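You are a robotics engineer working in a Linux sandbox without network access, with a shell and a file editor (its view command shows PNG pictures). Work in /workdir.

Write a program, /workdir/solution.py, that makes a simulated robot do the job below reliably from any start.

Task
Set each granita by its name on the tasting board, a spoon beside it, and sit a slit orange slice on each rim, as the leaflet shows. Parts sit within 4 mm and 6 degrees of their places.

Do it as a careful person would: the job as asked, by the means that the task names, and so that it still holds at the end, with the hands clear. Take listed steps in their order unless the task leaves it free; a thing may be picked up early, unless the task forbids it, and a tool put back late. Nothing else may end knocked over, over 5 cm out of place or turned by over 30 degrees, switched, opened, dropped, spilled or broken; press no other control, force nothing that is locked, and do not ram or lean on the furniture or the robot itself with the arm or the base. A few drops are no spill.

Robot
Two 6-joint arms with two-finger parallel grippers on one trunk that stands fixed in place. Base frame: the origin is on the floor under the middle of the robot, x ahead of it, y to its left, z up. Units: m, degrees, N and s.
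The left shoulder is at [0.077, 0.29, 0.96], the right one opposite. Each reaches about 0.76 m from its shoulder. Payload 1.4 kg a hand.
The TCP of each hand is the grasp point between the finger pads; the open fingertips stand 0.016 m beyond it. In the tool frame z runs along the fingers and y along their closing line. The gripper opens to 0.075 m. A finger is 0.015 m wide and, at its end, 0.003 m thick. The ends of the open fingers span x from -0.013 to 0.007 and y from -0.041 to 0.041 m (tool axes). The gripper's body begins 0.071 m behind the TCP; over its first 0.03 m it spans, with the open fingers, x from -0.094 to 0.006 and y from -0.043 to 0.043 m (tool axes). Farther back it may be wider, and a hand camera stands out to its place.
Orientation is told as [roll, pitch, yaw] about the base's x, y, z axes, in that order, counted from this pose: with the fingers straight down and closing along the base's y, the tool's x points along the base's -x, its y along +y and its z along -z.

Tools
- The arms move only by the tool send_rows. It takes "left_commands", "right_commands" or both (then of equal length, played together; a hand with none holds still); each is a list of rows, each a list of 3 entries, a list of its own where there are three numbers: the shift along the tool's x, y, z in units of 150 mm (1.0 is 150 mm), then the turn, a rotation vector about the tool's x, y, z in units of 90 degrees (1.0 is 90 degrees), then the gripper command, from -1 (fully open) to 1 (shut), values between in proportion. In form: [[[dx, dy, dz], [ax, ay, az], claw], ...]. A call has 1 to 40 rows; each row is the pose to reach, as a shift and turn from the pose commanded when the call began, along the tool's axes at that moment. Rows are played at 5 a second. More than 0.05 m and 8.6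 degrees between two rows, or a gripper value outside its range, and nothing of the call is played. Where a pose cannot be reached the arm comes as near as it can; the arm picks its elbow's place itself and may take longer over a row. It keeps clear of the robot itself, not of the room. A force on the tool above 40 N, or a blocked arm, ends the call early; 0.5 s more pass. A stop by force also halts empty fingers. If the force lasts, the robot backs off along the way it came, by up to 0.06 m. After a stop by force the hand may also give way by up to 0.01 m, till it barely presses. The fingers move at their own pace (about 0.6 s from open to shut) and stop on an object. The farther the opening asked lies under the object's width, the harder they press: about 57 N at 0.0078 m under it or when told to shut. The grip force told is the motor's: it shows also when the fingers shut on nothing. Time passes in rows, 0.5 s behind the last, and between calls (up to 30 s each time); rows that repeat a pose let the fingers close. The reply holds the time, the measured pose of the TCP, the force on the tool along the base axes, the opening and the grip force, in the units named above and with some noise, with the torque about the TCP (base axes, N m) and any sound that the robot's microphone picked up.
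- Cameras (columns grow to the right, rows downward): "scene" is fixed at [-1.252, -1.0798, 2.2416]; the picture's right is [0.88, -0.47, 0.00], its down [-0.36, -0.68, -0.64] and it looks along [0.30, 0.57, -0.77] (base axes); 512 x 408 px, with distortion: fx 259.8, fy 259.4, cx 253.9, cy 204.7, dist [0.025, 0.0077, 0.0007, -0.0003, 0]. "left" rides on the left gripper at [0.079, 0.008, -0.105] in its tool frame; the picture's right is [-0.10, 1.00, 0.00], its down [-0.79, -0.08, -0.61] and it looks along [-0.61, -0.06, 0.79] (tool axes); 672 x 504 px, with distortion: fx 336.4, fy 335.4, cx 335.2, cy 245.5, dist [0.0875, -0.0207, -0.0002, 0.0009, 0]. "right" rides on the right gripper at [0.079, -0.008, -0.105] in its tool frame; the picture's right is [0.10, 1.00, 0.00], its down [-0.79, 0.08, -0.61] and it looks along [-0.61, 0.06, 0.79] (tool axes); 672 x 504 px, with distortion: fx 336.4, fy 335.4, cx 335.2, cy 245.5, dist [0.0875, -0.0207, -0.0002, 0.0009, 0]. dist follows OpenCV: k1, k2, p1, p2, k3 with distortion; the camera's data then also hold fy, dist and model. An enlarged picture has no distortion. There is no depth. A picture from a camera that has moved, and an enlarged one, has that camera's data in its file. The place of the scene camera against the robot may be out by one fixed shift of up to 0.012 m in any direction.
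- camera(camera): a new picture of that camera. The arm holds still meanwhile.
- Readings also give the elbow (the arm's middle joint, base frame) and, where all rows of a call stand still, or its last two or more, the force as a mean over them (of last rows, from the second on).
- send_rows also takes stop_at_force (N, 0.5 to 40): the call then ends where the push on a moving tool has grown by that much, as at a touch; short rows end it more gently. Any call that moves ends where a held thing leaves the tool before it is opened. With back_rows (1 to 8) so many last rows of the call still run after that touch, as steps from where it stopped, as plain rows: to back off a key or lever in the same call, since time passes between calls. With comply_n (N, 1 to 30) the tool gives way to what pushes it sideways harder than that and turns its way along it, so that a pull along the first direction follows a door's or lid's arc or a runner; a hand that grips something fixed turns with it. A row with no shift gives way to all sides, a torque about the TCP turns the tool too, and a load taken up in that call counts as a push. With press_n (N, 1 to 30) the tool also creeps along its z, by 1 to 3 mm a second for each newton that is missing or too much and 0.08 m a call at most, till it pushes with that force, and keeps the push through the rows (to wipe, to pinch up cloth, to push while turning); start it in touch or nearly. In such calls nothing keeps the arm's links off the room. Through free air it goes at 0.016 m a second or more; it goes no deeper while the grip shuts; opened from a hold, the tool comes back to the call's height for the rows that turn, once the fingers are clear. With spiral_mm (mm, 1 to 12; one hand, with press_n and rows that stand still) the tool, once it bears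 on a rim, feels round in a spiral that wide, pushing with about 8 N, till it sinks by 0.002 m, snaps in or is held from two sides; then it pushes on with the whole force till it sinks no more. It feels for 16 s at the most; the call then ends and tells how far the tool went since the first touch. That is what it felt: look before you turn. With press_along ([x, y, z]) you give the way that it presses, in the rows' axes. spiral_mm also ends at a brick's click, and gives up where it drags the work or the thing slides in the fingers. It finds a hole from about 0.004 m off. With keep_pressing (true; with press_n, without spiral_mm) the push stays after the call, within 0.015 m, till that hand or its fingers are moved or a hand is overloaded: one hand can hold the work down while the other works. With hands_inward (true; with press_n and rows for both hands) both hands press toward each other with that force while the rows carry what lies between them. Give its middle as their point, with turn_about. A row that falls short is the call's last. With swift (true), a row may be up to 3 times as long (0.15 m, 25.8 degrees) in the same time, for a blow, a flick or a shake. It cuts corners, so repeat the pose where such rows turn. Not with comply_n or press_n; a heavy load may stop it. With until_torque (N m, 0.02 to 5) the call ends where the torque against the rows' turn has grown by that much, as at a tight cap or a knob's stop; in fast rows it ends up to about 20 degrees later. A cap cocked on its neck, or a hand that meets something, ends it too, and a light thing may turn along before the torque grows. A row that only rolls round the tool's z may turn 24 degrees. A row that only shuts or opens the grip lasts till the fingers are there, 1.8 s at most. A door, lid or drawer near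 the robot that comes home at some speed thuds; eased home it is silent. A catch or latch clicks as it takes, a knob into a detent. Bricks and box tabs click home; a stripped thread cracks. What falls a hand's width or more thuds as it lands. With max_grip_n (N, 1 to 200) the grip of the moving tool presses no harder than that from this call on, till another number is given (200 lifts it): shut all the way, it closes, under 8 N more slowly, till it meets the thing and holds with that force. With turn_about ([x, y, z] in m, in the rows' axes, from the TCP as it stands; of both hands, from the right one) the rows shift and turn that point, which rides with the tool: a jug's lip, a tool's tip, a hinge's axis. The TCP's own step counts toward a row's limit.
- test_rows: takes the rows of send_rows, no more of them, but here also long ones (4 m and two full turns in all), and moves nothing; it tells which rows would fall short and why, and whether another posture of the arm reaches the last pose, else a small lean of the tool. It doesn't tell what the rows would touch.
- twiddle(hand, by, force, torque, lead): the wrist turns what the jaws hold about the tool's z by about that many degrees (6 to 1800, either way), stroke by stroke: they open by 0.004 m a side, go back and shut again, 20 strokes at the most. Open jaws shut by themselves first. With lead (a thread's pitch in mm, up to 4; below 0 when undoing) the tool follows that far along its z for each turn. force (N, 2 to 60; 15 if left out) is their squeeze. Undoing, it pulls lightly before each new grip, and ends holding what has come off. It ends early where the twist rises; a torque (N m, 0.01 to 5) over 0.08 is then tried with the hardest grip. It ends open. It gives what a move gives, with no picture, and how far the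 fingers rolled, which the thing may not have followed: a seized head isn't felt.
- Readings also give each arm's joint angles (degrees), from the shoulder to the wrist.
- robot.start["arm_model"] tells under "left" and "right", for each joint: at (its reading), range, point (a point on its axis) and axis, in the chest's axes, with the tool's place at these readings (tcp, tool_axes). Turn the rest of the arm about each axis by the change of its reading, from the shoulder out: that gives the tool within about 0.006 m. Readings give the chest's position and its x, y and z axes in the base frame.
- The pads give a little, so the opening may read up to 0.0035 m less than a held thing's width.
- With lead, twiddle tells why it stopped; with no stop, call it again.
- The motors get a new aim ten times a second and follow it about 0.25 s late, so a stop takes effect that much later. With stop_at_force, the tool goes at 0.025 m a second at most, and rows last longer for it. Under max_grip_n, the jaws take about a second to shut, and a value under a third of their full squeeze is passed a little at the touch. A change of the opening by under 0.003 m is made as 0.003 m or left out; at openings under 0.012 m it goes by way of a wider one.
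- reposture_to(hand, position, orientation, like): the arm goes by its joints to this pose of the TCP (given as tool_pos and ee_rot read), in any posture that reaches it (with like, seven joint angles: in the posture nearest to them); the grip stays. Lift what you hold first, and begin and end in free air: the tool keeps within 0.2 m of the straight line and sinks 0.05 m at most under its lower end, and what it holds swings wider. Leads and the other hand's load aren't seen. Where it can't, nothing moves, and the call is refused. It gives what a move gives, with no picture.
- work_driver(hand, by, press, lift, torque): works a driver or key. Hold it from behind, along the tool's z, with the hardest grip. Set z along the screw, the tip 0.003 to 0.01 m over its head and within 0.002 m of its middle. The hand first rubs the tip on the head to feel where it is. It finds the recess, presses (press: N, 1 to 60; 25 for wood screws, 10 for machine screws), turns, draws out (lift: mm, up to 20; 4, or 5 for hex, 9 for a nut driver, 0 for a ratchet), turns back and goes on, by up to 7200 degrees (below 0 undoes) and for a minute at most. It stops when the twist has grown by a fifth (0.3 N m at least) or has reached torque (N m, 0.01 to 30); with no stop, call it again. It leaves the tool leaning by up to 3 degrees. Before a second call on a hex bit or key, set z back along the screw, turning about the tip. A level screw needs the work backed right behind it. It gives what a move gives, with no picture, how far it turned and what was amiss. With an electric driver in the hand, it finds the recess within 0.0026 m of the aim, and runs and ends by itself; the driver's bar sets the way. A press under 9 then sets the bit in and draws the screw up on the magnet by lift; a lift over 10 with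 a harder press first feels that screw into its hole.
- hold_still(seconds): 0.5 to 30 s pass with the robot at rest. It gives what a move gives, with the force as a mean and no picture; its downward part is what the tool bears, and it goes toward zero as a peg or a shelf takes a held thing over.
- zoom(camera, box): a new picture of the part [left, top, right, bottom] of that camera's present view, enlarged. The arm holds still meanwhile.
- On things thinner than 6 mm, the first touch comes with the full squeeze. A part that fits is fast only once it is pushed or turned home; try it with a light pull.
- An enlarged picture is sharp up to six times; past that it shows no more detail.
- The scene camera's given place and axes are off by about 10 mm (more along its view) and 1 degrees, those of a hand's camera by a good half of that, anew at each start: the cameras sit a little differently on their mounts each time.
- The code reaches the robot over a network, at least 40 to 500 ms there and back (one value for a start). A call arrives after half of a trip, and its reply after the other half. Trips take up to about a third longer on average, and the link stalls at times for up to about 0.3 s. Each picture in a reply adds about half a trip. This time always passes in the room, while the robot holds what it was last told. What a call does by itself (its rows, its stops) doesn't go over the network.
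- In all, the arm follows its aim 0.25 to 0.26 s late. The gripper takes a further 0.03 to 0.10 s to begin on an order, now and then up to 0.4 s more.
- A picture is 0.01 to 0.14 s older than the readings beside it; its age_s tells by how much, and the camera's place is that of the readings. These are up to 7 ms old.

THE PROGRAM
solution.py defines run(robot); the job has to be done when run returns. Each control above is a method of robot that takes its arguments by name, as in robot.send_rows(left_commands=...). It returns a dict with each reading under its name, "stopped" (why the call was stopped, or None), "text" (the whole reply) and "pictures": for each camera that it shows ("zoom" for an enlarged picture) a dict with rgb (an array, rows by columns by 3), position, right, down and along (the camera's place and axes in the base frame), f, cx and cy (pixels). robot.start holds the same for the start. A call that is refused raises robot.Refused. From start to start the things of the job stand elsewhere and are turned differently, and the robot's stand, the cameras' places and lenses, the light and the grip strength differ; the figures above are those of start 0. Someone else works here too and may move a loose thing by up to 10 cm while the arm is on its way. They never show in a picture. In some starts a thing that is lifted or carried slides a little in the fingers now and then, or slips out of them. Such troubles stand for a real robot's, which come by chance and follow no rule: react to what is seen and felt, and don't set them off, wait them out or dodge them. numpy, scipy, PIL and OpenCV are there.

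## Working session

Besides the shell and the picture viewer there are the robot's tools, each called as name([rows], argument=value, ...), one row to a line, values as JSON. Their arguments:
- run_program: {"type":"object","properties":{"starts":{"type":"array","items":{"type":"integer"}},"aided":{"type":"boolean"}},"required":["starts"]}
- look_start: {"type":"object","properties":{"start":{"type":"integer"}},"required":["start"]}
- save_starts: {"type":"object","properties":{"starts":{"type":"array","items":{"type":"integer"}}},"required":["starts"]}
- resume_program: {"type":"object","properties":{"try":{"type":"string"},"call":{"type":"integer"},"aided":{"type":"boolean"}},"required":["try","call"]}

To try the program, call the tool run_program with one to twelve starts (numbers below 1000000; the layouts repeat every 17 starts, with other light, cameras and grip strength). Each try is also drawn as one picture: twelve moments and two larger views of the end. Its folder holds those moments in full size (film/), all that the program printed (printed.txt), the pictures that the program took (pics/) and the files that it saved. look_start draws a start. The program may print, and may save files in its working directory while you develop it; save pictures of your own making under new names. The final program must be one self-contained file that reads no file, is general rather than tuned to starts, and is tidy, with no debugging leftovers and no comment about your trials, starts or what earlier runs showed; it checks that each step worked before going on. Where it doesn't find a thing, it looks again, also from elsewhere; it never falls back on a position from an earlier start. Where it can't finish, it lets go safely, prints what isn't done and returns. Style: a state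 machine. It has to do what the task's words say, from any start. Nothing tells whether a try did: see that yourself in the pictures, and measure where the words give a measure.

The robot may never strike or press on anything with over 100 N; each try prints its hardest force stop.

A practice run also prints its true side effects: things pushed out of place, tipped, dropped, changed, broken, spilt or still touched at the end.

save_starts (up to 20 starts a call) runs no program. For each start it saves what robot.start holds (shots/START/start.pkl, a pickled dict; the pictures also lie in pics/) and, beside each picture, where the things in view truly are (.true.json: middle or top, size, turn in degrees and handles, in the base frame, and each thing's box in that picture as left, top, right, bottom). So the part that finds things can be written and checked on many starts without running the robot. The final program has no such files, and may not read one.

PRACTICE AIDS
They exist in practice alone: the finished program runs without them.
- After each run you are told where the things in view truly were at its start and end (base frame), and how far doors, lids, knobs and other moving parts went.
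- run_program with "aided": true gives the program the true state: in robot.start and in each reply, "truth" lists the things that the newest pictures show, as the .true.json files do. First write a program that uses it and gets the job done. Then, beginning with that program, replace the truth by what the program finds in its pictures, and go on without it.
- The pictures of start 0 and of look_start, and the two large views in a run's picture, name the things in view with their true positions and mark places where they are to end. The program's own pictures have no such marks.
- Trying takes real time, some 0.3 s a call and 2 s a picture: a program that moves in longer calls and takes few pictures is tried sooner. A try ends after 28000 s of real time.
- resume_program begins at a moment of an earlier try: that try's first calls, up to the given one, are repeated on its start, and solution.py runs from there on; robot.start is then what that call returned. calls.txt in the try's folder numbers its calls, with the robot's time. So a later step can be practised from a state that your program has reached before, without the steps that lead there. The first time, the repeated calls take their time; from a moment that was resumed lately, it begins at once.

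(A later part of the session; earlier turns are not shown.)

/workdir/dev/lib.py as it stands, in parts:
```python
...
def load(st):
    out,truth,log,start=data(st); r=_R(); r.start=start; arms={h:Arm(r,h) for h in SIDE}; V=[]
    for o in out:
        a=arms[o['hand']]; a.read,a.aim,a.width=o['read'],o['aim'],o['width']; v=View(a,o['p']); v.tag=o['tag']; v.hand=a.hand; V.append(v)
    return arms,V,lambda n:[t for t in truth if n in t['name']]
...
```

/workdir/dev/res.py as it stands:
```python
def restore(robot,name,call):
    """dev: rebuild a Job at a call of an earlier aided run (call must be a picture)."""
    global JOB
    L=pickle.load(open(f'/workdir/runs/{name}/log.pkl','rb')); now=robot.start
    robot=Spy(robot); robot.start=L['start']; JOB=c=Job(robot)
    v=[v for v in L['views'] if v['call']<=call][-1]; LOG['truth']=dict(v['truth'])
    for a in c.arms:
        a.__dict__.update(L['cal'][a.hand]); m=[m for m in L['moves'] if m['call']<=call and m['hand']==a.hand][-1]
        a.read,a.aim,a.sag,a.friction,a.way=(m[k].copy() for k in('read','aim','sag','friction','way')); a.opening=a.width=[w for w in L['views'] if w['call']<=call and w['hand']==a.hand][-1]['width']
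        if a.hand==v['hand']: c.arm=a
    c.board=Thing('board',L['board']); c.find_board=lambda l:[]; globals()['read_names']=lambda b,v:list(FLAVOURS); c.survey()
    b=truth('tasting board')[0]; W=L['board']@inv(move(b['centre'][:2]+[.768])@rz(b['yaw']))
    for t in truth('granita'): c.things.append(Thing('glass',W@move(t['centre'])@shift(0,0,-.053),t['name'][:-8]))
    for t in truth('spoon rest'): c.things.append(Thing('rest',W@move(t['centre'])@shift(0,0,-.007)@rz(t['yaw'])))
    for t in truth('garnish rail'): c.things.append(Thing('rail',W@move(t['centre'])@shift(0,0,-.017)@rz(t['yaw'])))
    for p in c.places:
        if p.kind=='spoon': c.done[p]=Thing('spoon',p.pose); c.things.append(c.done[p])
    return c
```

run_program(starts=[200,201,202,203,204,205,206,207,208,209,210,211], aided=false)

```text
start 200: the program ran to its end; ended at 1762 s after 810 calls; force stops 0; side effects: none; picture: runs/033_start200/film.png
truly, at the start (base frame, m): tasting board middle [0.636, -0.057, 0.759], turned -89.0 degrees; tasting spoon middle [0.475, -0.154, 0.768], turned 174.0 degrees; passion fruit granita middle [0.442, -0.389, 0.803], turned -28.0 degrees; slit orange slice middle [0.486, 0.1, 0.781], turned 105.0 degrees; tasting spoon middle [0.471, -0.194, 0.768], turned 174.0 degrees; raspberry granita middle [0.749, 0.267, 0.803], turned 141.0 degrees; slit orange slice middle [0.496, 0.065, 0.781], turned 105.0 degrees; tasting spoon middle [0.467, -0.234, 0.768], turned 174.0 degrees; mint granita middle [0.569, -0.511, 0.803], turned 129.0 degrees; slit orange slice middle [0.505, 0.03, 0.781], turned 105.0 degrees; tasting spoon middle [0.463, -0.274, 0.768], turned 174.0 degrees; coffee granita middle [0.456, 0.267, 0.803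], turned -9.0 degrees; slit orange slice middle [0.514, -0.005, 0.781], turned 105.0 degrees; garnish rail middle [0.5, 0.049, 0.767], turned -75.0 degrees; spoon rest middle [0.469, -0.214, 0.757], turned -96.0 degrees; orange slice middle [0.47, -0.732, 0.767], turned -90.0 degrees
truly, at the end (base frame, m): tasting board middle [0.636, -0.057, 0.759], turned -89.0 degrees; tasting spoon middle [0.635, 0.084, 0.768], turned -179.0 degrees; passion fruit granita middle [0.648, 0.141, 0.817], turned 62.0 degrees; slit orange slice middle [0.653, -0.055, 0.847], turned -87.0 degrees; tasting spoon middle [0.64, -0.264, 0.768], turned -179.0 degrees; raspberry granita middle [0.651, 0.026, 0.817], turned 100.0 degrees; slit orange slice middle [0.65, 0.062, 0.847], turned -87.0 degrees; tasting spoon middle [0.639, -0.145, 0.768], turned -178.0 degrees; mint granita middle [0.654, -0.092, 0.817], turned -169.0 degrees; slit orange slice middle [0.647, 0.178, 0.847], turned -82.0 degrees; tasting spoon middle [0.635, -0.029, 0.768], turned -178.0 degrees; coffee granita middle [0.656, -0.207, 0.817], turned -63.0 degrees; slit orange slice middle [0.656, -0.17, 0.847], turned -85.0 degrees; spoon rest middle [0.469, -0.214, 0.757], turned -96.0 degrees; garnish rail middle [0.5, 0.049, 0.767], turned -75.0 degrees
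truly, parts that move: gift box right inner wall turns from 90 (shut) to 0 (open) degrees: -0 at the start, -0 to -0 on the way, -0 at the end; gift box right wall top turns from 90 (shut) to 0 (open) degrees: -0 at the start, -0 to -0 on the way, -0 at the end; gift box right outer wall turns from 90 (shut) to 0 (open) degrees: -0 at the start, -0 to -0 on the way, -0 at the end
The tasting board is set.

start 201: the program ran to its end; ended at 2087 s after 927 calls; force stops 0; side effects: none; picture: runs/033_start201/film.png
truly, at the start (base frame, m): tasting board middle [0.64, -0.145, 0.759], turned -87.0 degrees; tasting spoon middle [0.454, -0.121, 0.768], turned -178.0 degrees; passion fruit granita middle [0.477, -0.418, 0.803], turned -81.0 degrees; slit orange slice middle [0.508, 0.056, 0.781], turned 83.0 degrees; tasting spoon middle [0.455, -0.161, 0.768], turned -178.0 degrees; raspberry granita middle [0.689, 0.309, 0.803], turned -9.0 degrees; slit orange slice middle [0.503, 0.02, 0.781], turned 83.0 degrees; tasting spoon middle [0.457, -0.201, 0.768], turned -178.0 degrees; mint granita middle [0.756, -0.535, 0.803], turned -167.0 degrees; slit orange slice middle [0.499, -0.016, 0.781], turned 83.0 degrees; tasting spoon middle [0.459, -0.241, 0.768], turned -178.0 degrees; coffee granita middle [0.491, 0.21, 0.803], turned 98.0 degrees; spoon rest middle [0.456, -0.181, 0.757], turned -88.0 degrees; garnish rail middle [0.501, 0.004, 0.767], turned -97.0 degrees
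truly, at the end (base frame, m): tasting board middle [0.64, -0.145, 0.759], turned -87.0 degrees; tasting spoon middle [0.633, -0.003, 0.768], turned -178.0 degrees; passion fruit granita middle [0.648, 0.055, 0.817], turned -20.0 degrees; slit orange slice middle [0.65, -0.026, 0.847], turned -88.0 degrees; tasting spoon middle [0.638, -0.12, 0.768], turned -177.0 degrees; raspberry granita middle [0.653, -0.063, 0.817], turned -36.0 degrees; slit orange slice middle [0.647, 0.092, 0.847], turned -88.0 degrees; tasting spoon middle [0.649, -0.35, 0.768], turned -177.0 degrees; mint granita middle [0.658, -0.178, 0.817], turned -149.0 degrees; slit orange slice middle [0.662, -0.258, 0.847], turned -92.0 degrees; tasting spoon middle [0.644, -0.235, 0.768], turned -177.0 degrees; coffee granita middle [0.663, -0.295, 0.817], turned 51.0 degrees; slit orange slice middle [0.656, -0.141, 0.847], turned -81.0 degrees; spoon rest middle [0.456, -0.181, 0.757], turned -88.0 degrees; label middle [0.531, 0.525, 0.826], turned -90.0 degrees
truly, parts that move: gift box right inner wall turns from 90 (shut) to 0 (open) degrees: -0 at the start, -0 to -0 on the way, -0 at the end; gift box right outer wall turns from 90 (shut) to 0 (open) degrees: -0 at the start, -0 to -0 on the way, -0 at the end; gift box right wall top turns from 90 (shut) to 0 (open) degrees: -0 at the start, -0 to -0 on the way, -0 at the end
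The tasting board is set.

start 202: the program ran to its end; ended at 2170 s after 876 calls; force stops 0; side effects: none; picture: runs/033_start202/film.png
truly, at the start (base frame, m): tasting board middle [0.69, -0.01, 0.759], turned -91.0 degrees; tasting spoon middle [0.532, -0.111, 0.768], turned 172.0 degrees; passion fruit granita middle [0.512, -0.345, 0.803], turned -80.0 degrees; slit orange slice middle [0.537, 0.158, 0.781], turned 85.0 degrees; tasting spoon middle [0.527, -0.151, 0.768], turned 172.0 degrees; raspberry granita middle [0.611, 0.367, 0.803], turned -114.0 degrees; slit orange slice middle [0.533, 0.122, 0.781], turned 85.0 degrees; tasting spoon middle [0.521, -0.191, 0.768], turned 172.0 degrees; mint granita middle [0.761, -0.354, 0.803], turned 37.0 degrees; slit orange slice middle [0.53, 0.087, 0.781], turned 85.0 degrees; tasting spoon middle [0.516, -0.23, 0.768], turned 172.0 degrees; coffee granita middle [0.473, 0.255, 0.803], turned -39.0 degrees; slit orange slice middle [0.526, 0.051, 0.781], turned 85.0 degrees; garnish rail middle [0.532, 0.106, 0.767], turned -95.0 degrees; orange slice middle [0.52, -0.683, 0.767], turned -90.0 degrees; spoon rest middle [0.524, -0.171, 0.757], turned -98.0 degrees
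truly, at the end (base frame, m): tasting board middle [0.69, -0.01, 0.759], turned -91.0 degrees; tasting spoon middle [0.693, 0.132, 0.768], turned 180.0 degrees; passion fruit granita middle [0.708, 0.188, 0.817], turned -27.0 degrees; slit orange slice middle [0.707, -0.008, 0.847], turned -90.0 degrees; tasting spoon middle [0.689, 0.017, 0.768], turned 179.0 degrees; raspberry granita middle [0.708, 0.071, 0.817], turned -148.0 degrees; slit orange slice middle [0.707, 0.108, 0.847], turned -95.0 degrees; tasting spoon middle [0.687, -0.217, 0.768], turned 180.0 degrees; mint granita middle [0.706, -0.045, 0.817], turned 53.0 degrees; slit orange slice middle [0.709, 0.225, 0.847], turned -94.0 degrees; tasting spoon middle [0.689, -0.1, 0.768], turned 179.0 degrees; coffee granita middle [0.706, -0.159, 0.817], turned -98.0 degrees; slit orange slice middle [0.707, -0.123, 0.847], turned -92.0 degrees; spoon rest middle [0.524, -0.171, 0.757], turned -98.0 degrees; garnish rail middle [0.532, 0.106, 0.767], turned -95.0 degrees
truly, parts that move: gift box right inner wall turns from 90 (shut) to 0 (open) degrees: -0 at the start, -0 to -0 on the way, -0 at the end; gift box right outer wall turns from 90 (shut) to 0 (open) degrees: -0 at the start, -0 to -0 on the way, -0 at the end; gift box right back ear turns from 90 (shut) to 0 (open) degrees: 0 at the start, 0 to 0 on the way, 0 at the end
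The tasting board is set.

start 203: the program ran to its end; ended at 3661 s after 1946 calls; force stops 0; side effects: none; picture: runs/033_start203/film.png
truly, at the start (base frame, m): tasting board middle [0.638, -0.062, 0.759], turned -89.0 degrees; tasting spoon middle [0.478, -0.193, 0.768], turned 176.0 degrees; passion fruit granita middle [0.51, -0.438, 0.803], turned 112.0 degrees; slit orange slice middle [0.463, 0.141, 0.781], turned 114.0 degrees; tasting spoon middle [0.475, -0.233, 0.768], turned 176.0 degrees; raspberry granita middle [0.72, 0.31, 0.803], turned 106.0 degrees; slit orange slice middle [0.478, 0.108, 0.781], turned 114.0 degrees; tasting spoon middle [0.472, -0.273, 0.768], turned 176.0 degrees; mint granita middle [0.64, -0.458, 0.803], turned -179.0 degrees; slit orange slice middle [0.492, 0.075, 0.781], turned 114.0 degrees; tasting spoon middle [0.469, -0.313, 0.768], turned 176.0 degrees; coffee granita middle [0.526, 0.292, 0.803], turned 6.0 degrees; slit orange slice middle [0.507, 0.042, 0.781], turned 114.0 degrees; garnish rail middle [0.485, 0.093, 0.767], turned -66.0 degrees; spoon rest middle [0.473, -0.253, 0.757], turned -94.0 degrees; orange slice middle [0.47, -0.733, 0.767], turned -90.0 degrees
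truly, at the end (base frame, m): tasting board middle [0.639, -0.062, 0.759], turned -89.0 degrees; tasting spoon middle [0.639, 0.079, 0.768], turned -180.0 degrees; passion fruit granita middle [0.654, 0.136, 0.817], turned -174.0 degrees; slit orange slice middle [0.652, 0.173, 0.847], turned -92.0 degrees; tasting spoon middle [0.642, -0.267, 0.768], turned -179.0 degrees; raspberry granita middle [0.655, 0.021, 0.817], turned 84.0 degrees; slit orange slice middle [0.656, 0.058, 0.847], turned -89.0 degrees; tasting spoon middle [0.641, -0.153, 0.768], turned -179.0 degrees; mint granita middle [0.657, -0.095, 0.817], turned -164.0 degrees; slit orange slice middle [0.656, -0.059, 0.847], turned -95.0 degrees; tasting spoon middle [0.638, -0.037, 0.768], turned -180.0 degrees; coffee granita middle [0.658, -0.211, 0.817], turned -71.0 degrees; slit orange slice middle [0.641, -0.183, 0.851], turned -167.0 degrees; spoon rest middle [0.473, -0.253, 0.757], turned -94.0 degrees; garnish rail middle [0.485, 0.093, 0.767], turned -66.0 degrees
truly, parts that move: gift box right inner wall turns from 90 (shut) to 0 (open) degrees: -0 at the start, -0 to -0 on the way, -0 at the end; gift box right wall top turns from 90 (shut) to 0 (open) degrees: -0 at the start, -0 to -0 on the way, -0 at the end; gift box right front ear turns from 90 (shut) to 0 (open) degrees: -0 at the start, -0 to -0 on the way, -0 at the end
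Setback: the glass is not where it was seen
Setback: a slice is not seen in the fingers
Setback: the glass is not where it was seen
Setback: a slice is not seen in the fingers
Setback: the glass is not where it was seen
Setback: a slice is not seen in the fingers
Setback: a slice is not seen in the fingers
Setback: a slice does not go onto the rim
Setback: a slice does not go onto the rim
Setback: a slice does not go onto the rim
Setback: a slice does not go onto the rim
Setback: a slice does not go onto the rim
Setback: a slice does not go onto the rim
Setback: a slice does not go onto the rim
Setback: a slice does not go onto the rim
Setback: a slice does not go onto the rim
Setback: a slice cannot be set down the way it is held
Setback: a slice is not where it was expected
Not done: the coffee slice

start 204: the program ran to its end; ended at 2074 s after 863 calls; force stops 0; side effects: none; picture: runs/033_start204/film.png
truly, at the start (base frame, m): tasting board middle [0.637, -0.107, 0.759], turned -90.0 degrees; tasting spoon middle [0.468, -0.172, 0.768], turned 174.0 degrees; passion fruit granita middle [0.484, -0.437, 0.803], turned -123.0 degrees; slit orange slice middle [0.486, 0.105, 0.781], turned 74.0 degrees; tasting spoon middle [0.464, -0.212, 0.768], turned 174.0 degrees; raspberry granita middle [0.629, 0.365, 0.803], turned 86.0 degrees; slit orange slice middle [0.477, 0.07, 0.781], turned 74.0 degrees; tasting spoon middle [0.46, -0.251, 0.768], turned 174.0 degrees; mint granita middle [0.725, -0.45, 0.803], turned -148.0 degrees; slit orange slice middle [0.467, 0.036, 0.781], turned 74.0 degrees; tasting spoon middle [0.456, -0.291, 0.768], turned 174.0 degrees; coffee granita middle [0.602, 0.201, 0.803], turned -167.0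 degrees; garnish rail middle [0.472, 0.054, 0.767], turned -106.0 degrees; spoon rest middle [0.462, -0.231, 0.757], turned -96.0 degrees; orange slice middle [0.47, -0.732, 0.767], turned -90.0 degrees
truly, at the end (base frame, m): tasting board middle [0.637, -0.107, 0.759], turned -90.0 degrees; tasting spoon middle [0.638, 0.033, 0.768], turned -180.0 degrees; passion fruit granita middle [0.653, 0.092, 0.817], turned -87.0 degrees; slit orange slice middle [0.652, 0.011, 0.847], turned 8.0 degrees; tasting spoon middle [0.639, -0.313, 0.768], turned -180.0 degrees; raspberry granita middle [0.653, -0.025, 0.817], turned 67.0 degrees; slit orange slice middle [0.654, 0.129, 0.847], turned -95.0 degrees; tasting spoon middle [0.636, -0.197, 0.768], turned -179.0 degrees; mint granita middle [0.655, -0.142, 0.817], turned -98.0 degrees; slit orange slice middle [0.655, -0.105, 0.847], turned -91.0 degrees; tasting spoon middle [0.636, -0.081, 0.768], turned -179.0 degrees; coffee granita middle [0.656, -0.256, 0.817], turned 130.0 degrees; slit orange slice middle [0.658, -0.219, 0.847], turned -88.0 degrees; spoon rest middle [0.462, -0.231, 0.757], turned -96.0 degrees; garnish rail middle [0.472, 0.054, 0.767], turned -106.0 degrees
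truly, parts that move: gift box right inner wall turns from 90 (shut) to 0 (open) degrees: -0 at the start, -0 to -0 on the way, -0 at the end; gift box right outer wall turns from 90 (shut) to 0 (open) degrees: -0 at the start, -0 to -0 on the way, -0 at the end
The tasting board is set.

start 205: the program ran to its end; ended at 1669 s after 739 calls; force stops 0; side effects: none; picture: runs/033_start205/film.png
truly, at the start (base frame, m): tasting board middle [0.469, -0.211, 0.759], turned -134.0 degrees; tasting spoon middle [0.296, -0.07, 0.756], turned 121.0 degrees; passion fruit granita middle [0.101, -0.496, 0.803], turned 172.0 degrees; slit orange slice middle [0.456, 0.036, 0.781], turned 32.0 degrees; tasting spoon middle [0.283, -0.15, 0.768], turned 136.0 degrees; raspberry granita middle [0.732, 0.011, 0.803], turned 74.0 degrees; slit orange slice middle [0.426, 0.016, 0.781], turned 32.0 degrees; tasting spoon middle [0.255, -0.179, 0.768], turned 136.0 degrees; mint granita middle [0.353, -0.558, 0.803], turned -172.0 degrees; slit orange slice middle [0.395, -0.003, 0.781], turned 32.0 degrees; tasting spoon middle [0.227, -0.208, 0.768], turned 136.0 degrees; coffee granita middle [0.67, 0.134, 0.803], turned 120.0 degrees; slit orange slice middle [0.365, -0.022, 0.781], turned 32.0 degrees; spoon rest middle [0.269, -0.165, 0.757], turned -134.0 degrees; garnish rail middle [0.412, 0.008, 0.767], turned -148.0 degrees; leaflet middle [0.605, -0.38, 0.883], turned -136.0 degrees
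truly, at the end (base frame, m): tasting board middle [0.469, -0.211, 0.759], turned -134.0 degrees; tasting spoon middle [0.567, -0.109, 0.768], turned 136.0 degrees; passion fruit granita middle [0.62, -0.082, 0.817], turned -27.0 degrees; slit orange slice middle [0.564, -0.14, 0.847], turned -132.0 degrees; raspberry granita middle [0.538, -0.164, 0.817], turned 67.0 degrees; slit orange slice middle [0.483, -0.221, 0.847], turned -135.0 degrees; tasting spoon middle [0.489, -0.191, 0.768], turned 136.0 degrees; mint granita middle [0.457, -0.247, 0.817], turned -122.0 degrees; tasting spoon middle [0.405, -0.277, 0.768], turned 135.0 degrees; coffee granita middle [0.377, -0.329, 0.817], turned 48.0 degrees; slit orange slice middle [0.404, -0.304, 0.847], turned -140.0 degrees; spoon rest middle [0.269, -0.165, 0.757], turned -134.0 degrees; leaflet middle [0.605, -0.38, 0.883], turned -136.0 degrees; garnish rail middle [0.412, 0.008, 0.767], turned -148.0 degrees
truly, parts that move: gift box right inner wall turns from 90 (shut) to 0 (open) degrees: -0 at the start, -0 to -0 on the way, -0 at the end; gift box right wall top turns from 90 (shut) to 0 (open) degrees: -0 at the start, -0 to -0 on the way, -0 at the end
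Setback: the right arm was stopped in row 27 (right hand): the held thing left the tool; the commanded pose is now the measured one
The tasting board is set.

start 206: the program ran to its end; ended at 2044 s after 805 calls; force stops 0; side effects: none; picture: runs/033_start206/film.png
truly, at the start (base frame, m): tasting board middle [0.629, -0.065, 0.759], turned -89.0 degrees; tasting spoon middle [0.436, -0.143, 0.76], turned -150.0 degrees; passion fruit granita middle [0.441, -0.434, 0.803], turned -144.0 degrees; slit orange slice middle [0.51, 0.158, 0.781], turned 87.0 degrees; tasting spoon middle [0.465, -0.203, 0.768], turned 179.0 degrees; raspberry granita middle [0.708, 0.282, 0.803], turned -126.0 degrees; slit orange slice middle [0.508, 0.122, 0.781], turned 87.0 degrees; tasting spoon middle [0.464, -0.243, 0.768], turned 179.0 degrees; mint granita middle [0.672, -0.492, 0.803], turned -120.0 degrees; slit orange slice middle [0.507, 0.086, 0.781], turned 87.0 degrees; tasting spoon middle [0.463, -0.283, 0.768], turned 179.0 degrees; coffee granita middle [0.515, 0.349, 0.803], turned 162.0 degrees; slit orange slice middle [0.505, 0.05, 0.781], turned 87.0 degrees; spoon rest middle [0.464, -0.223, 0.757], turned -91.0 degrees; garnish rail middle [0.508, 0.106, 0.767], turned -93.0 degrees
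truly, at the end (base frame, m): tasting board middle [0.629, -0.065, 0.759], turned -89.0 degrees; tasting spoon middle [0.632, -0.27, 0.768], turned -179.0 degrees; passion fruit granita middle [0.643, 0.134, 0.817], turned -63.0 degrees; slit orange slice middle [0.646, -0.062, 0.847], turned -91.0 degrees; tasting spoon middle [0.625, 0.079, 0.768], turned -178.0 degrees; raspberry granita middle [0.645, 0.019, 0.817], turned -150.0 degrees; slit orange slice middle [0.644, 0.056, 0.847], turned -83.0 degrees; tasting spoon middle [0.629, -0.155, 0.768], turned -179.0 degrees; mint granita middle [0.646, -0.099, 0.817], turned -99.0 degrees; slit orange slice middle [0.645, 0.171, 0.847], turned -100.0 degrees; tasting spoon middle [0.628, -0.039, 0.768], turned -179.0 degrees; coffee granita middle [0.648, -0.214, 0.817], turned 90.0 degrees; slit orange slice middle [0.646, -0.177, 0.847], turned -82.0 degrees; spoon rest middle [0.465, -0.226, 0.757], turned -90.0 degrees; garnish rail middle [0.508, 0.106, 0.767], turned -93.0 degrees
truly, parts that move: gift box right inner wall turns from 90 (shut) to 0 (open) degrees: -0 at the start, -0 to -0 on the way, -0 at the end; gift box right front ear turns from 90 (shut) to 0 (open) degrees: -0 at the start, -0 to -0 on the way, -0 at the end
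The tasting board is set.

start 207: the program ran to its end; ended at 2301 s after 911 calls; force stops 0; side effects: none; picture: runs/033_start207/film.png
truly, at the start (base frame, m): tasting board middle [0.688, -0.113, 0.759], turned -87.0 degrees; tasting spoon middle [0.508, -0.145, 0.768], turned -171.0 degrees; passion fruit granita middle [0.484, -0.463, 0.803], turned -99.0 degrees; slit orange slice middle [0.486, 0.036, 0.781], turned 86.0 degrees; tasting spoon middle [0.515, -0.185, 0.768], turned -171.0 degrees; raspberry granita middle [0.656, 0.213, 0.803], turned -109.0 degrees; slit orange slice middle [0.484, 0.0, 0.781], turned 86.0 degrees; tasting spoon middle [0.522, -0.224, 0.768], turned -171.0 degrees; mint granita middle [0.712, -0.48, 0.803], turned -134.0 degrees; slit orange slice middle [0.482, -0.036, 0.781], turned 86.0 degrees; tasting spoon middle [0.559, -0.388, 0.754], turned -93.0 degrees; coffee granita middle [0.53, 0.223, 0.803], turned 63.0 degrees; slit orange slice middle [0.48, -0.072, 0.781], turned 86.0 degrees; spoon rest middle [0.518, -0.205, 0.757], turned -81.0 degrees; garnish rail middle [0.483, -0.016, 0.767], turned -94.0 degrees
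truly, at the end (base frame, m): tasting board middle [0.688, -0.113, 0.759], turned -87.0 degrees; tasting spoon middle [0.682, 0.029, 0.768], turned -177.0 degrees; passion fruit granita middle [0.695, 0.087, 0.817], turned -48.0 degrees; slit orange slice middle [0.699, 0.007, 0.847], turned -88.0 degrees; tasting spoon middle [0.7, -0.319, 0.768], turned -177.0 degrees; raspberry granita middle [0.701, -0.029, 0.817], turned -141.0 degrees; slit orange slice middle [0.695, 0.123, 0.847], turned -85.0 degrees; tasting spoon middle [0.687, -0.087, 0.768], turned -177.0 degrees; mint granita middle [0.706, -0.146, 0.817], turned -94.0 degrees; slit orange slice middle [0.711, -0.226, 0.847], turned -87.0 degrees; tasting spoon middle [0.693, -0.204, 0.768], turned -178.0 degrees; coffee granita middle [0.712, -0.262, 0.817], turned 9.0 degrees; slit orange slice middle [0.705, -0.109, 0.847], turned -86.0 degrees; spoon rest middle [0.518, -0.205, 0.757], turned -81.0 degrees
truly, parts that move: gift box right inner wall turns from 90 (shut) to 0 (open) degrees: -0 at the start, -0 to -0 on the way, -0 at the end; gift box right outer wall turns from 90 (shut) to 0 (open) degrees: -0 at the start, -0 to -0 on the way, -0 at the end; gift box right wall top turns from 90 (shut) to 0 (open) degrees: -0 at the start, -0 to -0 on the way, -0 at the end
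The tasting board is set.

start 208: the program ran to its end; ended at 1828 s after 756 calls; force stops 0; side effects: none; picture: runs/033_start208/film.png
truly, at the start (base frame, m): tasting board middle [0.64, -0.105, 0.759], turned -90.0 degrees; tasting spoon middle [0.477, -0.155, 0.768], turned 169.0 degrees; passion fruit granita middle [0.47, -0.471, 0.803], turned -171.0 degrees; slit orange slice middle [0.472, 0.075, 0.781], turned 85.0 degrees; tasting spoon middle [0.469, -0.195, 0.768], turned 169.0 degrees; raspberry granita middle [0.615, 0.251, 0.803], turned -95.0 degrees; slit orange slice middle [0.469, 0.039, 0.781], turned 85.0 degrees; tasting spoon middle [0.462, -0.234, 0.768], turned 169.0 degrees; mint granita middle [0.69, -0.437, 0.803], turned 147.0 degrees; slit orange slice middle [0.466, 0.003, 0.781], turned 85.0 degrees; tasting spoon middle [0.455, -0.273, 0.768], turned 169.0 degrees; coffee granita middle [0.475, 0.252, 0.803], turned 73.0 degrees; slit orange slice middle [0.462, -0.033, 0.781], turned 85.0 degrees; garnish rail middle [0.467, 0.022, 0.767], turned -95.0 degrees; orange slice middle [0.47, -0.732, 0.767], turned -90.0 degrees; spoon rest middle [0.466, -0.214, 0.757], turned -101.0 degrees
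truly, at the end (base frame, m): tasting board middle [0.64, -0.105, 0.759], turned -90.0 degrees; tasting spoon middle [0.641, 0.038, 0.768], turned 180.0 degrees; passion fruit granita middle [0.657, 0.093, 0.817], turned -136.0 degrees; slit orange slice middle [0.658, -0.102, 0.847], turned -92.0 degrees; tasting spoon middle [0.64, -0.195, 0.768], turned 180.0 degrees; raspberry granita middle [0.657, -0.022, 0.817], turned -113.0 degrees; slit orange slice middle [0.658, 0.13, 0.847], turned -93.0 degrees; tasting spoon middle [0.64, -0.31, 0.768], turned 180.0 degrees; mint granita middle [0.657, -0.139, 0.817], turned -174.0 degrees; slit orange slice middle [0.657, 0.014, 0.847], turned -90.0 degrees; tasting spoon middle [0.642, -0.078, 0.768], turned 180.0 degrees; coffee granita middle [0.656, -0.255, 0.817], turned 6.0 degrees; slit orange slice middle [0.657, -0.218, 0.847], turned -91.0 degrees; spoon rest middle [0.466, -0.214, 0.757], turned -101.0 degrees; garnish rail middle [0.468, 0.022, 0.767], turned -95.0 degrees
truly, parts that move: gift box right inner wall turns from 90 (shut) to 0 (open) degrees: -0 at the start, -0 to -0 on the way, -0 at the end
The tasting board is set.

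start 209: the program ran to its end; ended at 1862 s after 865 calls; force stops 0; side effects: none; picture: runs/033_start209/film.png
truly, at the start (base frame, m): tasting board middle [0.643, -0.163, 0.759], turned -89.0 degrees; tasting spoon middle [0.454, -0.211, 0.768], turned -170.0 degrees; passion fruit granita middle [0.455, -0.469, 0.803], turned -58.0 degrees; slit orange slice middle [0.47, 0.013, 0.781], turned 106.0 degrees; tasting spoon middle [0.461, -0.251, 0.768], turned -170.0 degrees; raspberry granita middle [0.741, 0.226, 0.803], turned -13.0 degrees; slit orange slice middle [0.48, -0.022, 0.781], turned 106.0 degrees; tasting spoon middle [0.468, -0.29, 0.768], turned -170.0 degrees; mint granita middle [0.57, -0.481, 0.803], turned 166.0 degrees; slit orange slice middle [0.49, -0.056, 0.781], turned 106.0 degrees; tasting spoon middle [0.477, -0.348, 0.76], turned 162.0 degrees; coffee granita middle [0.6, 0.226, 0.803], turned -147.0 degrees; spoon rest middle [0.464, -0.27, 0.757], turned -80.0 degrees; garnish rail middle [0.485, -0.037, 0.767], turned -74.0 degrees
truly, at the end (base frame, m): tasting board middle [0.643, -0.163, 0.759], turned -89.0 degrees; tasting spoon middle [0.648, -0.37, 0.768], turned -179.0 degrees; passion fruit granita middle [0.657, 0.036, 0.817], turned -9.0 degrees; slit orange slice middle [0.658, -0.044, 0.847], turned -97.0 degrees; tasting spoon middle [0.642, -0.137, 0.768], turned -179.0 degrees; raspberry granita middle [0.658, -0.081, 0.817], turned -59.0 degrees; slit orange slice middle [0.655, 0.073, 0.847], turned -91.0 degrees; tasting spoon middle [0.645, -0.253, 0.768], turned -179.0 degrees; mint granita middle [0.66, -0.197, 0.817], turned -152.0 degrees; slit orange slice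 middle [0.662, -0.277, 0.847], turned -94.0 degrees; tasting spoon middle [0.639, -0.022, 0.768], turned -179.0 degrees; coffee granita middle [0.662, -0.313, 0.817], turned 153.0 degrees; slit orange slice middle [0.662, -0.161, 0.847], turned -99.0 degrees; spoon rest middle [0.465, -0.27, 0.757], turned -80.0 degrees; garnish rail middle [0.485, -0.037, 0.767], turned -74.0 degrees; label middle [0.531, 0.525, 0.826], turned -90.0 degrees
truly, parts that move: gift box right inner wall turns from 90 (shut) to 0 (open) degrees: -0 at the start, -0 to -0 on the way, -0 at the end; gift box right outer wall turns from 90 (shut) to 0 (open) degrees: -0 at the start, -0 to -0 on the way, -0 at the end
Setback: a glass is not where it was expected
The tasting board is set.

start 210: the program ran to its end; ended at 1858 s after 867 calls; force stops 0; side effects: none; picture: runs/033_start210/film.png
truly, at the start (base frame, m): tasting board middle [0.643, -0.071, 0.759], turned -89.0 degrees; tasting spoon middle [0.47, -0.101, 0.768], turned 176.0 degrees; passion fruit granita middle [0.456, -0.367, 0.803], turned -124.0 degrees; slit orange slice middle [0.52, 0.08, 0.781], turned 69.0 degrees; tasting spoon middle [0.468, -0.141, 0.768], turned 176.0 degrees; raspberry granita middle [0.686, 0.345, 0.803], turned 79.0 degrees; slit orange slice middle [0.507, 0.046, 0.781], turned 69.0 degrees; tasting spoon middle [0.465, -0.18, 0.768], turned 176.0 degrees; mint granita middle [0.575, -0.404, 0.803], turned -87.0 degrees; slit orange slice middle [0.495, 0.012, 0.781], turned 69.0 degrees; tasting spoon middle [0.426, -0.229, 0.762], turned -172.0 degrees; coffee granita middle [0.472, 0.265, 0.803], turned 19.0 degrees; garnish rail middle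 [0.502, 0.031, 0.767], turned -111.0 degrees; spoon rest middle [0.466, -0.161, 0.757], turned -94.0 degrees
truly, at the end (base frame, m): tasting board middle [0.643, -0.071, 0.759], turned -89.0 degrees; tasting spoon middle [0.64, 0.072, 0.768], turned -179.0 degrees; passion fruit granita middle [0.657, 0.128, 0.817], turned -54.0 degrees; slit orange slice middle [0.66, 0.049, 0.847], turned -87.0 degrees; tasting spoon middle [0.644, -0.161, 0.768], turned -179.0 degrees; raspberry granita middle [0.659, 0.012, 0.817], turned 70.0 degrees; slit orange slice middle [0.662, -0.068, 0.847], turned -100.0 degrees; tasting spoon middle [0.648, -0.278, 0.768], turned -180.0 degrees; mint granita middle [0.66, -0.105, 0.817], turned -62.0 degrees; slit orange slice middle [0.656, 0.165, 0.847], turned -91.0 degrees; tasting spoon middle [0.642, -0.045, 0.768], turned -180.0 degrees; coffee granita middle [0.662, -0.22, 0.817], turned -40.0 degrees; slit orange slice middle [0.663, -0.184, 0.847], turned -95.0 degrees; spoon rest middle [0.466, -0.16, 0.757], turned -94.0 degrees
truly, parts that move: gift box right inner wall turns from 90 (shut) to 0 (open) degrees: -0 at the start, -0 to -0 on the way, -0 at the end; gift box right outer wall turns from 90 (shut) to 0 (open) degrees: -0 at the start, -0 to -0 on the way, -0 at the end; gift box right back ear turns from 90 (shut) to 0 (open) degrees: 0 at the start, 0 to 0 on the way, 0 at the end; gift box right lid wing turns from 90 (shut) to 0 (open) degrees: 0 at the start, 0 to 0 on the way, 0 at the end
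The tasting board is set.

start 211: the program ran to its end; ended at 1986 s after 847 calls; force stops 0; side effects: none; picture: runs/033_start211/film.png
truly, at the start (base frame, m): tasting board middle [0.645, -0.056, 0.759], turned -90.0 degrees; tasting spoon middle [0.487, -0.043, 0.754], turned 174.0 degrees; passion fruit granita middle [0.524, -0.365, 0.803], turned -101.0 degrees; slit orange slice middle [0.446, 0.134, 0.781], turned 115.0 degrees; tasting spoon middle [0.475, -0.159, 0.768], turned 164.0 degrees; raspberry granita middle [0.759, 0.31, 0.803], turned 14.0 degrees; slit orange slice middle [0.461, 0.102, 0.781], turned 115.0 degrees; tasting spoon middle [0.464, -0.197, 0.768], turned 164.0 degrees; mint granita middle [0.767, -0.402, 0.803], turned -146.0 degrees; slit orange slice middle [0.477, 0.069, 0.781], turned 115.0 degrees; tasting spoon middle [0.453, -0.236, 0.768], turned 164.0 degrees; coffee granita middle [0.589, 0.284, 0.803], turned 133.0 degrees; slit orange slice middle [0.492, 0.036, 0.781], turned 115.0 degrees; garnish rail middle [0.468, 0.087, 0.767], turned -65.0 degrees; spoon rest middle [0.469, -0.178, 0.757], turned -106.0 degrees; orange slice middle [0.47, -0.732, 0.767], turned -90.0 degrees
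truly, at the end (base frame, m): tasting board middle [0.645, -0.056, 0.759], turned -90.0 degrees; tasting spoon middle [0.645, 0.085, 0.768], turned 177.0 degrees; passion fruit granita middle [0.661, 0.143, 0.817], turned -52.0 degrees; slit orange slice middle [0.659, 0.18, 0.847], turned -90.0 degrees; tasting spoon middle [0.646, -0.262, 0.768], turned 180.0 degrees; raspberry granita middle [0.661, 0.027, 0.817], turned 5.0 degrees; slit orange slice middle [0.66, -0.053, 0.847], turned -85.0 degrees; tasting spoon middle [0.644, -0.147, 0.768], turned -179.0 degrees; mint granita middle [0.661, -0.089, 0.817], turned -104.0 degrees; slit orange slice middle [0.659, 0.064, 0.847], turned -93.0 degrees; tasting spoon middle [0.645, -0.03, 0.768], turned 180.0 degrees; coffee granita middle [0.662, -0.205, 0.817], turned 84.0 degrees; slit orange slice middle [0.664, -0.168, 0.847], turned -88.0 degrees; spoon rest middle [0.469, -0.178, 0.757], turned -106.0 degrees; garnish rail middle [0.468, 0.087, 0.767], turned -65.0 degrees
truly, parts that move: gift box right inner wall turns from 90 (shut) to 0 (open) degrees: -0 at the start, -0 to -0 on the way, -0 at the end
The tasting board is set.
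```

```bash
cd /workdir && cp solution.py dev/solution_033.py && cp -r src dev/src_run033 && cat > dev/ends.py <<'E'
import numpy as np,sys
np.set_printoptions(precision=1,suppress=True)
# start | board x y yaw | glasses | spoons | slices   (mm, copied from the reported true end places)
for l in open(sys.argv[1]):
    s,b,*parts=[np.array(p.split(),float) for p in l.split('|')]; parts=[p.reshape(-1,2)-b[:2] for p in parts]
    def errs(yaw):
        a=np.radians(yaw); R=np.array([[np.cos(a),-np.sin(a)],[np.sin(a),np.cos(a)]])
        return [np.linalg.norm((p@R)[:,None]-[(n[0]+116*k,n[1]) for k in range(4)],axis=2).min(axis=1) for p,n in zip(parts,((-198,18),(-142,0),(-234.6,18)))]
    y=min(b[2]+np.arange(-.5,.51,.02),key=lambda y:sum(w*np.sum(e**2) for w,e in zip((3,1),errs(y))))
    e=errs(y); print(int(s[0]),'yaw%.2f'%y,*e,'max %.1f'%max(x.max() for x in e))
E
cat > dev/e033.txt <<'E'
200|636 -57 -89|648 141 651 26 654 -92 656 -207|635 84 640 -264 639 -145 635 -29|653 -55 650 62 647 178 656 -170
201|640 -145 -87|648 55 653 -63 658 -178 663 -295|633 -3 638 -120 649 -350 644 -235|650 -26 647 92 662 -258 656 -141
202|690 -10 -91|708 188 708 71 706 -45 706 -159|693 132 689 17 687 -217 689 -100|707 -8 707 108 709 225 707 -123
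203|639 -62 -89|654 136 655 21 657 -95 658 -211|639 79 642 -267 641 -153 638 -37|652 173 656 58 656 -59 641 -183
204|637 -107 -90|653 92 653 -25 655 -142 656 -256|638 33 639 -313 636 -197 636 -81|652 11 654 129 655 -105 658 -219
205|469 -211 -134|620 -82 538 -164 457 -247 377 -329|567 -109 489 -191 405 -277|564 -140 483 -221 404 -304
206|629 -65 -89|643 134 645 19 646 -99 648 -214|632 -270 625 79 629 -155 628 -39|646 -62 644 56 645 171 646 -177
207|688 -113 -87|695 87 701 -29 706 -146 712 -262|682 29 700 -319 687 -87 693 -204|699 7 695 123 711 -226 705 -109
208|640 -105 -90|657 93 657 -22 657 -139 656 -255|641 38 640 -195 640 -310 642 -78|658 -102 658 130 657 14 657 -218
209|643 -163 -89|657 36 658 -81 660 -197 662 -313|648 -370 642 -137 645 -253 639 -22|658 -44 655 73 662 -277 662 -161
210|643 -71 -89|657 128 659 12 660 -105 662 -220|640 72 644 -161 648 -278 642 -45|660 49 662 -68 656 165 663 -184
211|645 -56 -90|661 143 661 27 661 -89 662 -205|645 85 646 -262 644 -147 645 -30|659 180 660 -53 659 64 664 -168
E
python3 dev/ends.py dev/e033.txt; ls runs/033_start203/pics | wc -l; ls runs/033_start203/pics | tail -5; cat runs/033_start203/pics/$(ls runs/033_start203/pics | grep json | tail -1); tail -5 runs/033_start203/calls.txt; for r in runs/033_*; do stat -c '%n %y' $r/film.png | cut -c10-50; done
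```

```text
200 yaw-88.70 [1.5 1.3 1.6 1.5] [2.4 1.3 2.2 2. ] [1.4 1.3 1.7 0.6] max 2.4
201 yaw-87.42 [1.8 1.5 1.5 2. ] [0.6 1.3 0.8 0.1] [2.7 1.9 1.2 2. ] max 2.7
202 yaw-90.50 [1.7 1.1 1.9 1.3] [1.8 1.6 1.6 0.2] [1.1 2.1 1.2 0.6] max 2.1
203 yaw-89.24 [0.4 1.2 0.9 1.2] [2.1 1.  1.3 1.2] [ 1.9  1.3  1.  19.2] max 19.2
204 yaw-89.52 [0.9 1.3 1.2 0.9] [3.  0.3 1.8 0.8] [2.1 1.6 0.8 2.4] max 3.0
205 yaw-134.34 [0.3 1.5 1.4 1.9] [1.3 2.3 2. ] [1.5 1.  1.5] max 2.3
206 yaw-89.06 [1.  1.8 1.6 1.6] [1.  2.6 1.5 0.6] [1.  2.4 2.2 3.1] max 3.1
207 yaw-87.06 [1.6 1.4 1.7 1.7] [1.3 1.5 0.3 1.2] [1.1 1.3 1.  1. ] max 1.7
208 yaw-90.06 [1.2 1.5 1.  1.8] [1.3 0.1 1.  2.2] [0.4 0.5 1.2 1. ] max 2.2
209 yaw-88.92 [0.7 1.5 1.7 1.9] [1.5 0.5 0.3 1.6] [0.8 1.9 1.5 1.4] max 1.9
210 yaw-89.00 [0.9 0.9 1.6 1.7] [1.1 0.6 1.7 0.5] [1.5 1.1 1.4 0.1] max 1.7
211 yaw-89.72 [1.4 1.8 2.3 2. ] [1.2 0.  1.8 0.1] [3.1 3.  3.7 1.4] max 3.7
902
976_zoom.png
980_zoom.json
980_zoom.png
985_zoom.json
985_zoom.png
{"position": [0.6314, 0.1446, 1.0007], "right": [0.7764, 0.1604, 0.6094], "down": [-0.6097, -0.0531, 0.7908], "along": [0.1592, -0.9857, 0.0566], "f": 925.0, "cx": 736.4, "cy": 651.7, "age_s": 0.044}1942 3650.6 s camera
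1943 3650.7 s zoom
1944 3654.9 s send_rows
1945 3658.1 s send_rows
1946 3661.3 s send_rows
start200/film.png 1970-01-01 00:00:00.000
start201/film.png 1970-01-01 00:00:00.000
start202/film.png 1970-01-01 00:00:00.000
start203/film.png 1970-01-01 00:00:00.000
start204/film.png 1970-01-01 00:00:00.000
start205/film.png 1970-01-01 00:00:00.000
start206/film.png 1970-01-01 00:00:00.000
start207/film.png 1970-01-01 00:00:00.000
start208/film.png 1970-01-01 00:00:00.000
start209/film.png 1970-01-01 00:00:00.000
start210/film.png 1970-01-01 00:00:00.000
start211/film.png 1970-01-01 00:00:00.000
```

```bash
cd /workdir && cat > dev/pv.py <<'E'
import sys,glob,json,cv2,numpy as np,os
# pv.py RUN cols scale n n n ...   |  pv.py RUN list from to
d='/workdir/runs/'+sys.argv[1]+'/pics/'; F={int(os.path.basename(f).split('_')[0]):f for f in glob.glob(d+'*.png')}
if sys.argv[2]=='list':
    o=[]
    for n in sorted(F):
        if int(sys.argv[3])<=n<=int(sys.argv[4]):
            j=json.load(open(F[n][:-3]+'json')); a=j['along']; o.append('%d%s(%.2f,%.2f)'%(n,'W' if abs(a[1])>.8 else F[n].split('_')[-1][0],*j['position'][:2]))
    print(*o)
else:
    cols,sc=int(sys.argv[2]),float(sys.argv[3]); ims=[]
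    for n in map(int,sys.argv[4:]):
        im=cv2.resize(cv2.imread(F[n])[::-1,::-1],(int(672*sc),int(504*sc)),interpolation=cv2.INTER_AREA); cv2.putText(im,str(n),(5,22),0,.7,(255,255,0),2); ims.append(im)
    while len(ims)%cols: ims.append(ims[0]*0)
    cv2.imwrite('/workdir/m.png',np.vstack([np.hstack(ims[i:i+cols]) for i in range(0,len(ims),cols)]))
E
python3 dev/pv.py 033_start203 list 470 1050
```

```text
471z(0.59,0.32) 480z(0.58,0.32) 486l(0.54,0.09) 506l(0.50,0.02) 507z(0.50,0.02) 510l(0.51,0.16) 511z(0.51,0.16) 515z(0.51,-0.45) 517z(0.46,-0.35) 521z(0.50,-0.45) 530z(0.50,-0.45) 539r(0.52,-0.12) 558r(0.54,-0.20) 559z(0.54,-0.20) 562r(0.45,-0.08) 563z(0.45,-0.08) 566z(0.37,0.09) 569W(0.37,0.30) 574z(0.33,0.09) 588W(0.61,0.30) 590z(0.36,0.02) 597z(0.36,0.02) 599z(0.36,0.02) 601z(0.36,0.02) 609z(0.58,0.27) 612z(0.46,0.12) 616z(0.50,0.10) 627z(0.62,0.28) 630z(0.46,0.17) 633z(0.42,-0.00) 636W(0.50,-0.14) 640z(0.38,-0.01) 654z(0.54,-0.08) 658W(0.71,0.12) 663z(0.54,-0.08) 667W(0.71,0.11) 670W(0.71,0.11) 680z(0.53,-0.08) 685W(0.71,0.11) 691z(0.38,-0.02) 694W(0.43,0.35) 703W(0.46,-0.10) 705r(0.42,-0.02) 708r(0.36,0.00) 710r(0.51,-0.16) 712r(0.34,0.09) 715r(0.26,-0.07) 717r(0.24,-0.27) 719r(0.36,-0.39) 721r(0.41,-0.50) 723r(0.56,-0.42) 725r(0.65,-0.44) 730l(0.56,0.12) 732l(0.46,-0.07) 734l(0.38,0.08) 736l(0.36,0.22) 738l(0.35,0.37) 740l(0.55,0.45) 742l(0.52,0.40) 744l(0.61,0.34) 748z(0.39,0.05) 751W(0.39,0.27) 756z(0.34,0.06) 771W(0.61,0.18) 773z(0.33,-0.02) 775z(0.33,-0.02) 778z(0.33,-0.02) 782z(0.33,-0.02) 792z(0.59,0.13) 795z(0.46,0.01) 799z(0.51,-0.01) 810z(0.62,0.19) 813z(0.46,0.06) 817z(0.50,0.02) 828z(0.62,0.19) 831z(0.46,0.06) 833z(0.39,0.05) 836W(0.40,0.24) 841z(0.36,0.03) 854W(0.58,0.06) 856z(0.36,-0.22) 858z(0.36,-0.22) 862z(0.36,-0.22) 864z(0.36,-0.22) 876z(0.51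,0.01) 879z(0.47,-0.15) 883z(0.52,-0.17) 893z(0.59,-0.15) 896z(0.47,-0.05) 898z(0.34,-0.03) 900W(0.47,-0.17) 904z(0.30,-0.05) 919z(0.53,-0.09) 923W(0.71,0.12) 928z(0.52,-0.09) 931W(0.63,0.15) 935W(0.63,0.15) 939W(0.63,0.15) 944W(0.63,0.14) 947W(0.63,0.14) 956W(0.63,0.14) 958W(0.63,0.14) 963W(0.63,0.14) 976z(0.52,-0.09) 980W(0.63,0.15) 985W(0.63,0.14) 1007z(0.34,-0.03) 1009W(0.48,-0.17) 1011z(0.34,-0.03) 1013W(0.47,-0.17) 1017z(0.30,-0.05) 1031z(0.53,-0.09) 1035W(0.71,0.11) 1039W(0.71,0.11) 1043W(0.71,0.11) 1045W(0.71,0.11) 1050W(0.71,0.11)
```

```bash
cd /workdir && python3 dev/pv.py 033_start203 4 0.52 636 640 654 658 663 667 670 685 691 694 923 931
```

```text
(no output)
```

View /workdir/m.png

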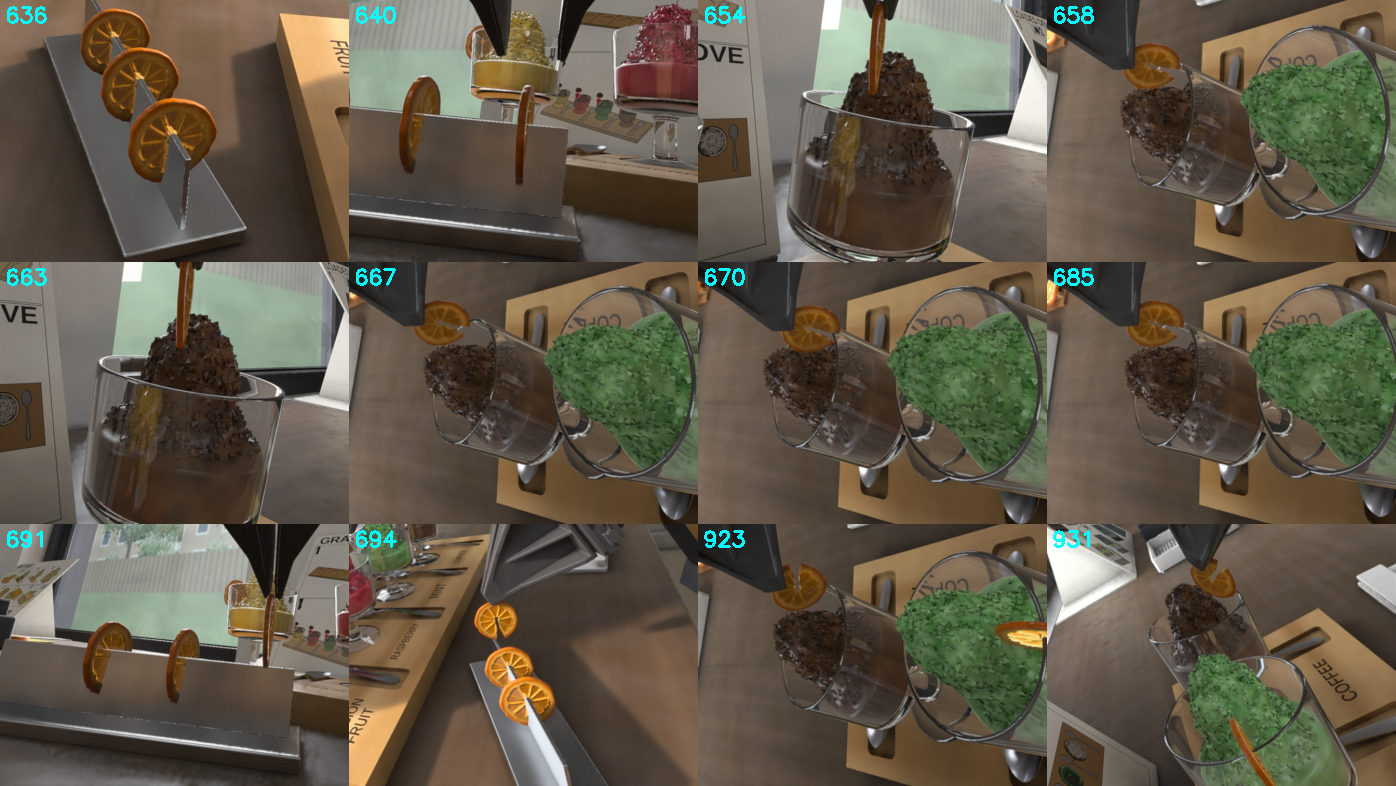

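save_starts(starts=[203,204,205,211])

```text
shots/203: start.pkl, pics/000_scene.true.json, pics/000_right.true.json, pics/000_left.true.json
shots/204: start.pkl, pics/000_scene.true.json, pics/000_right.true.json, pics/000_left.true.json
shots/205: start.pkl, pics/000_scene.true.json, pics/000_right.true.json, pics/000_left.true.json
shots/211: start.pkl, pics/000_scene.true.json, pics/000_right.true.json, pics/000_left.true.json
```

```bash
cd /workdir && python3 dev/pv.py 033_start203 list 0 60; python3 dev/pv.py 033_start203 list 1050 1950 | cut -c1-1500; python3 dev/pv.py 033_start203 4 0.52 935 939 944 947 956 958 963 985 1035 1039 1043 1045
```

```text
0r(0.20,-0.45) 5l(0.30,0.39) 7l(0.31,0.26) 10l(0.27,0.16) 14r(0.30,-0.39) 16r(0.31,-0.26) 19r(0.27,-0.16) 23l(0.34,0.05) 25l(0.41,0.08) 28l(0.34,0.08) 30l(0.40,0.08) 33l(0.35,-0.05) 35l(0.39,0.06) 39l(0.46,0.07) 44l(0.46,0.07) 48r(0.37,-0.16) 51r(0.44,-0.20) 53r(0.34,-0.20) 56r(0.40,-0.20) 58r(0.35,-0.07)
1050W(0.71,0.11) 1054W(0.71,0.11) 1056W(0.71,0.11) 1059W(0.71,0.11) 1063W(0.71,0.11) 1067W(0.71,0.11) 1076W(0.71,0.11) 1085z(0.52,-0.11) 1089W(0.63,0.14) 1098W(0.63,0.14) 1102W(0.63,0.14) 1105W(0.63,0.14) 1107W(0.63,0.14) 1111W(0.63,0.14) 1113W(0.63,0.14) 1118W(0.63,0.14) 1122W(0.63,0.14) 1124W(0.63,0.14) 1133W(0.63,0.14) 1137W(0.63,0.14) 1153z(0.51,-0.12) 1156W(0.62,0.12) 1161W(0.63,0.12) 1165W(0.63,0.12) 1171W(0.63,0.12) 1173W(0.63,0.12) 1181W(0.63,0.12) 1185W(0.63,0.12) 1189W(0.63,0.12) 1191W(0.63,0.12) 1195W(0.63,0.12) 1198W(0.63,0.12) 1202W(0.63,0.11) 1206W(0.63,0.11) 1237z(0.34,-0.03) 1239W(0.47,-0.17) 1242z(0.34,-0.03) 1244W(0.47,-0.17) 1248z(0.30,-0.05) 1262z(0.52,-0.09) 1266W(0.71,0.11) 1270W(0.71,0.11) 1274W(0.71,0.11) 1277W(0.71,0.11) 1286W(0.71,0.11) 1290W(0.71,0.11) 1293W(0.71,0.11) 1302W(0.71,0.11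) 1306W(0.71,0.11) 1308W(0.71,0.11) 1312W(0.71,0.11) 1316W(0.71,0.11) 1333z(0.53,-0.09) 1337W(0.71,0.11) 1344W(0.71,0.11) 1348W(0.71,0.11) 1351W(0.71,0.11) 1356W(0.71,0.11) 1360W(0.71,0.11) 1362W(0.71,0.11) 1366W(0.71,0.11) 1370W(0.71,0.11) 1372W(0.71,0.11) 1376W(0.71,0.11) 1380W(0.71,0.11) 1393z(0.54,-0.08) 1397W(0.71,0.12) 1399W(0.71,0.12) 1403W(0.71,0.11) 1405W(0.71,0.11) 1415W(0.71,0.11) 1419W(0.71,0.11) 1421W(0.71,0.11) 1425W(0.71,0.11) 1429W(0.71,0.11) 1432W(0.71,0.11) 1441W(0.71,0.11) 1445W(0.71,0.11) 1477z(0.34,-0.03) 1479W(0.48,-0.17) 1481z(0.34,-0.03) 1483W(0.48,-0.17) 1488z(0.31,-0.04) 1502z(0.53,-0.09) 1506W(0.71,0.11) 1512W(0.71,0.11) 1516W(0.71,0.11) 1519W
```

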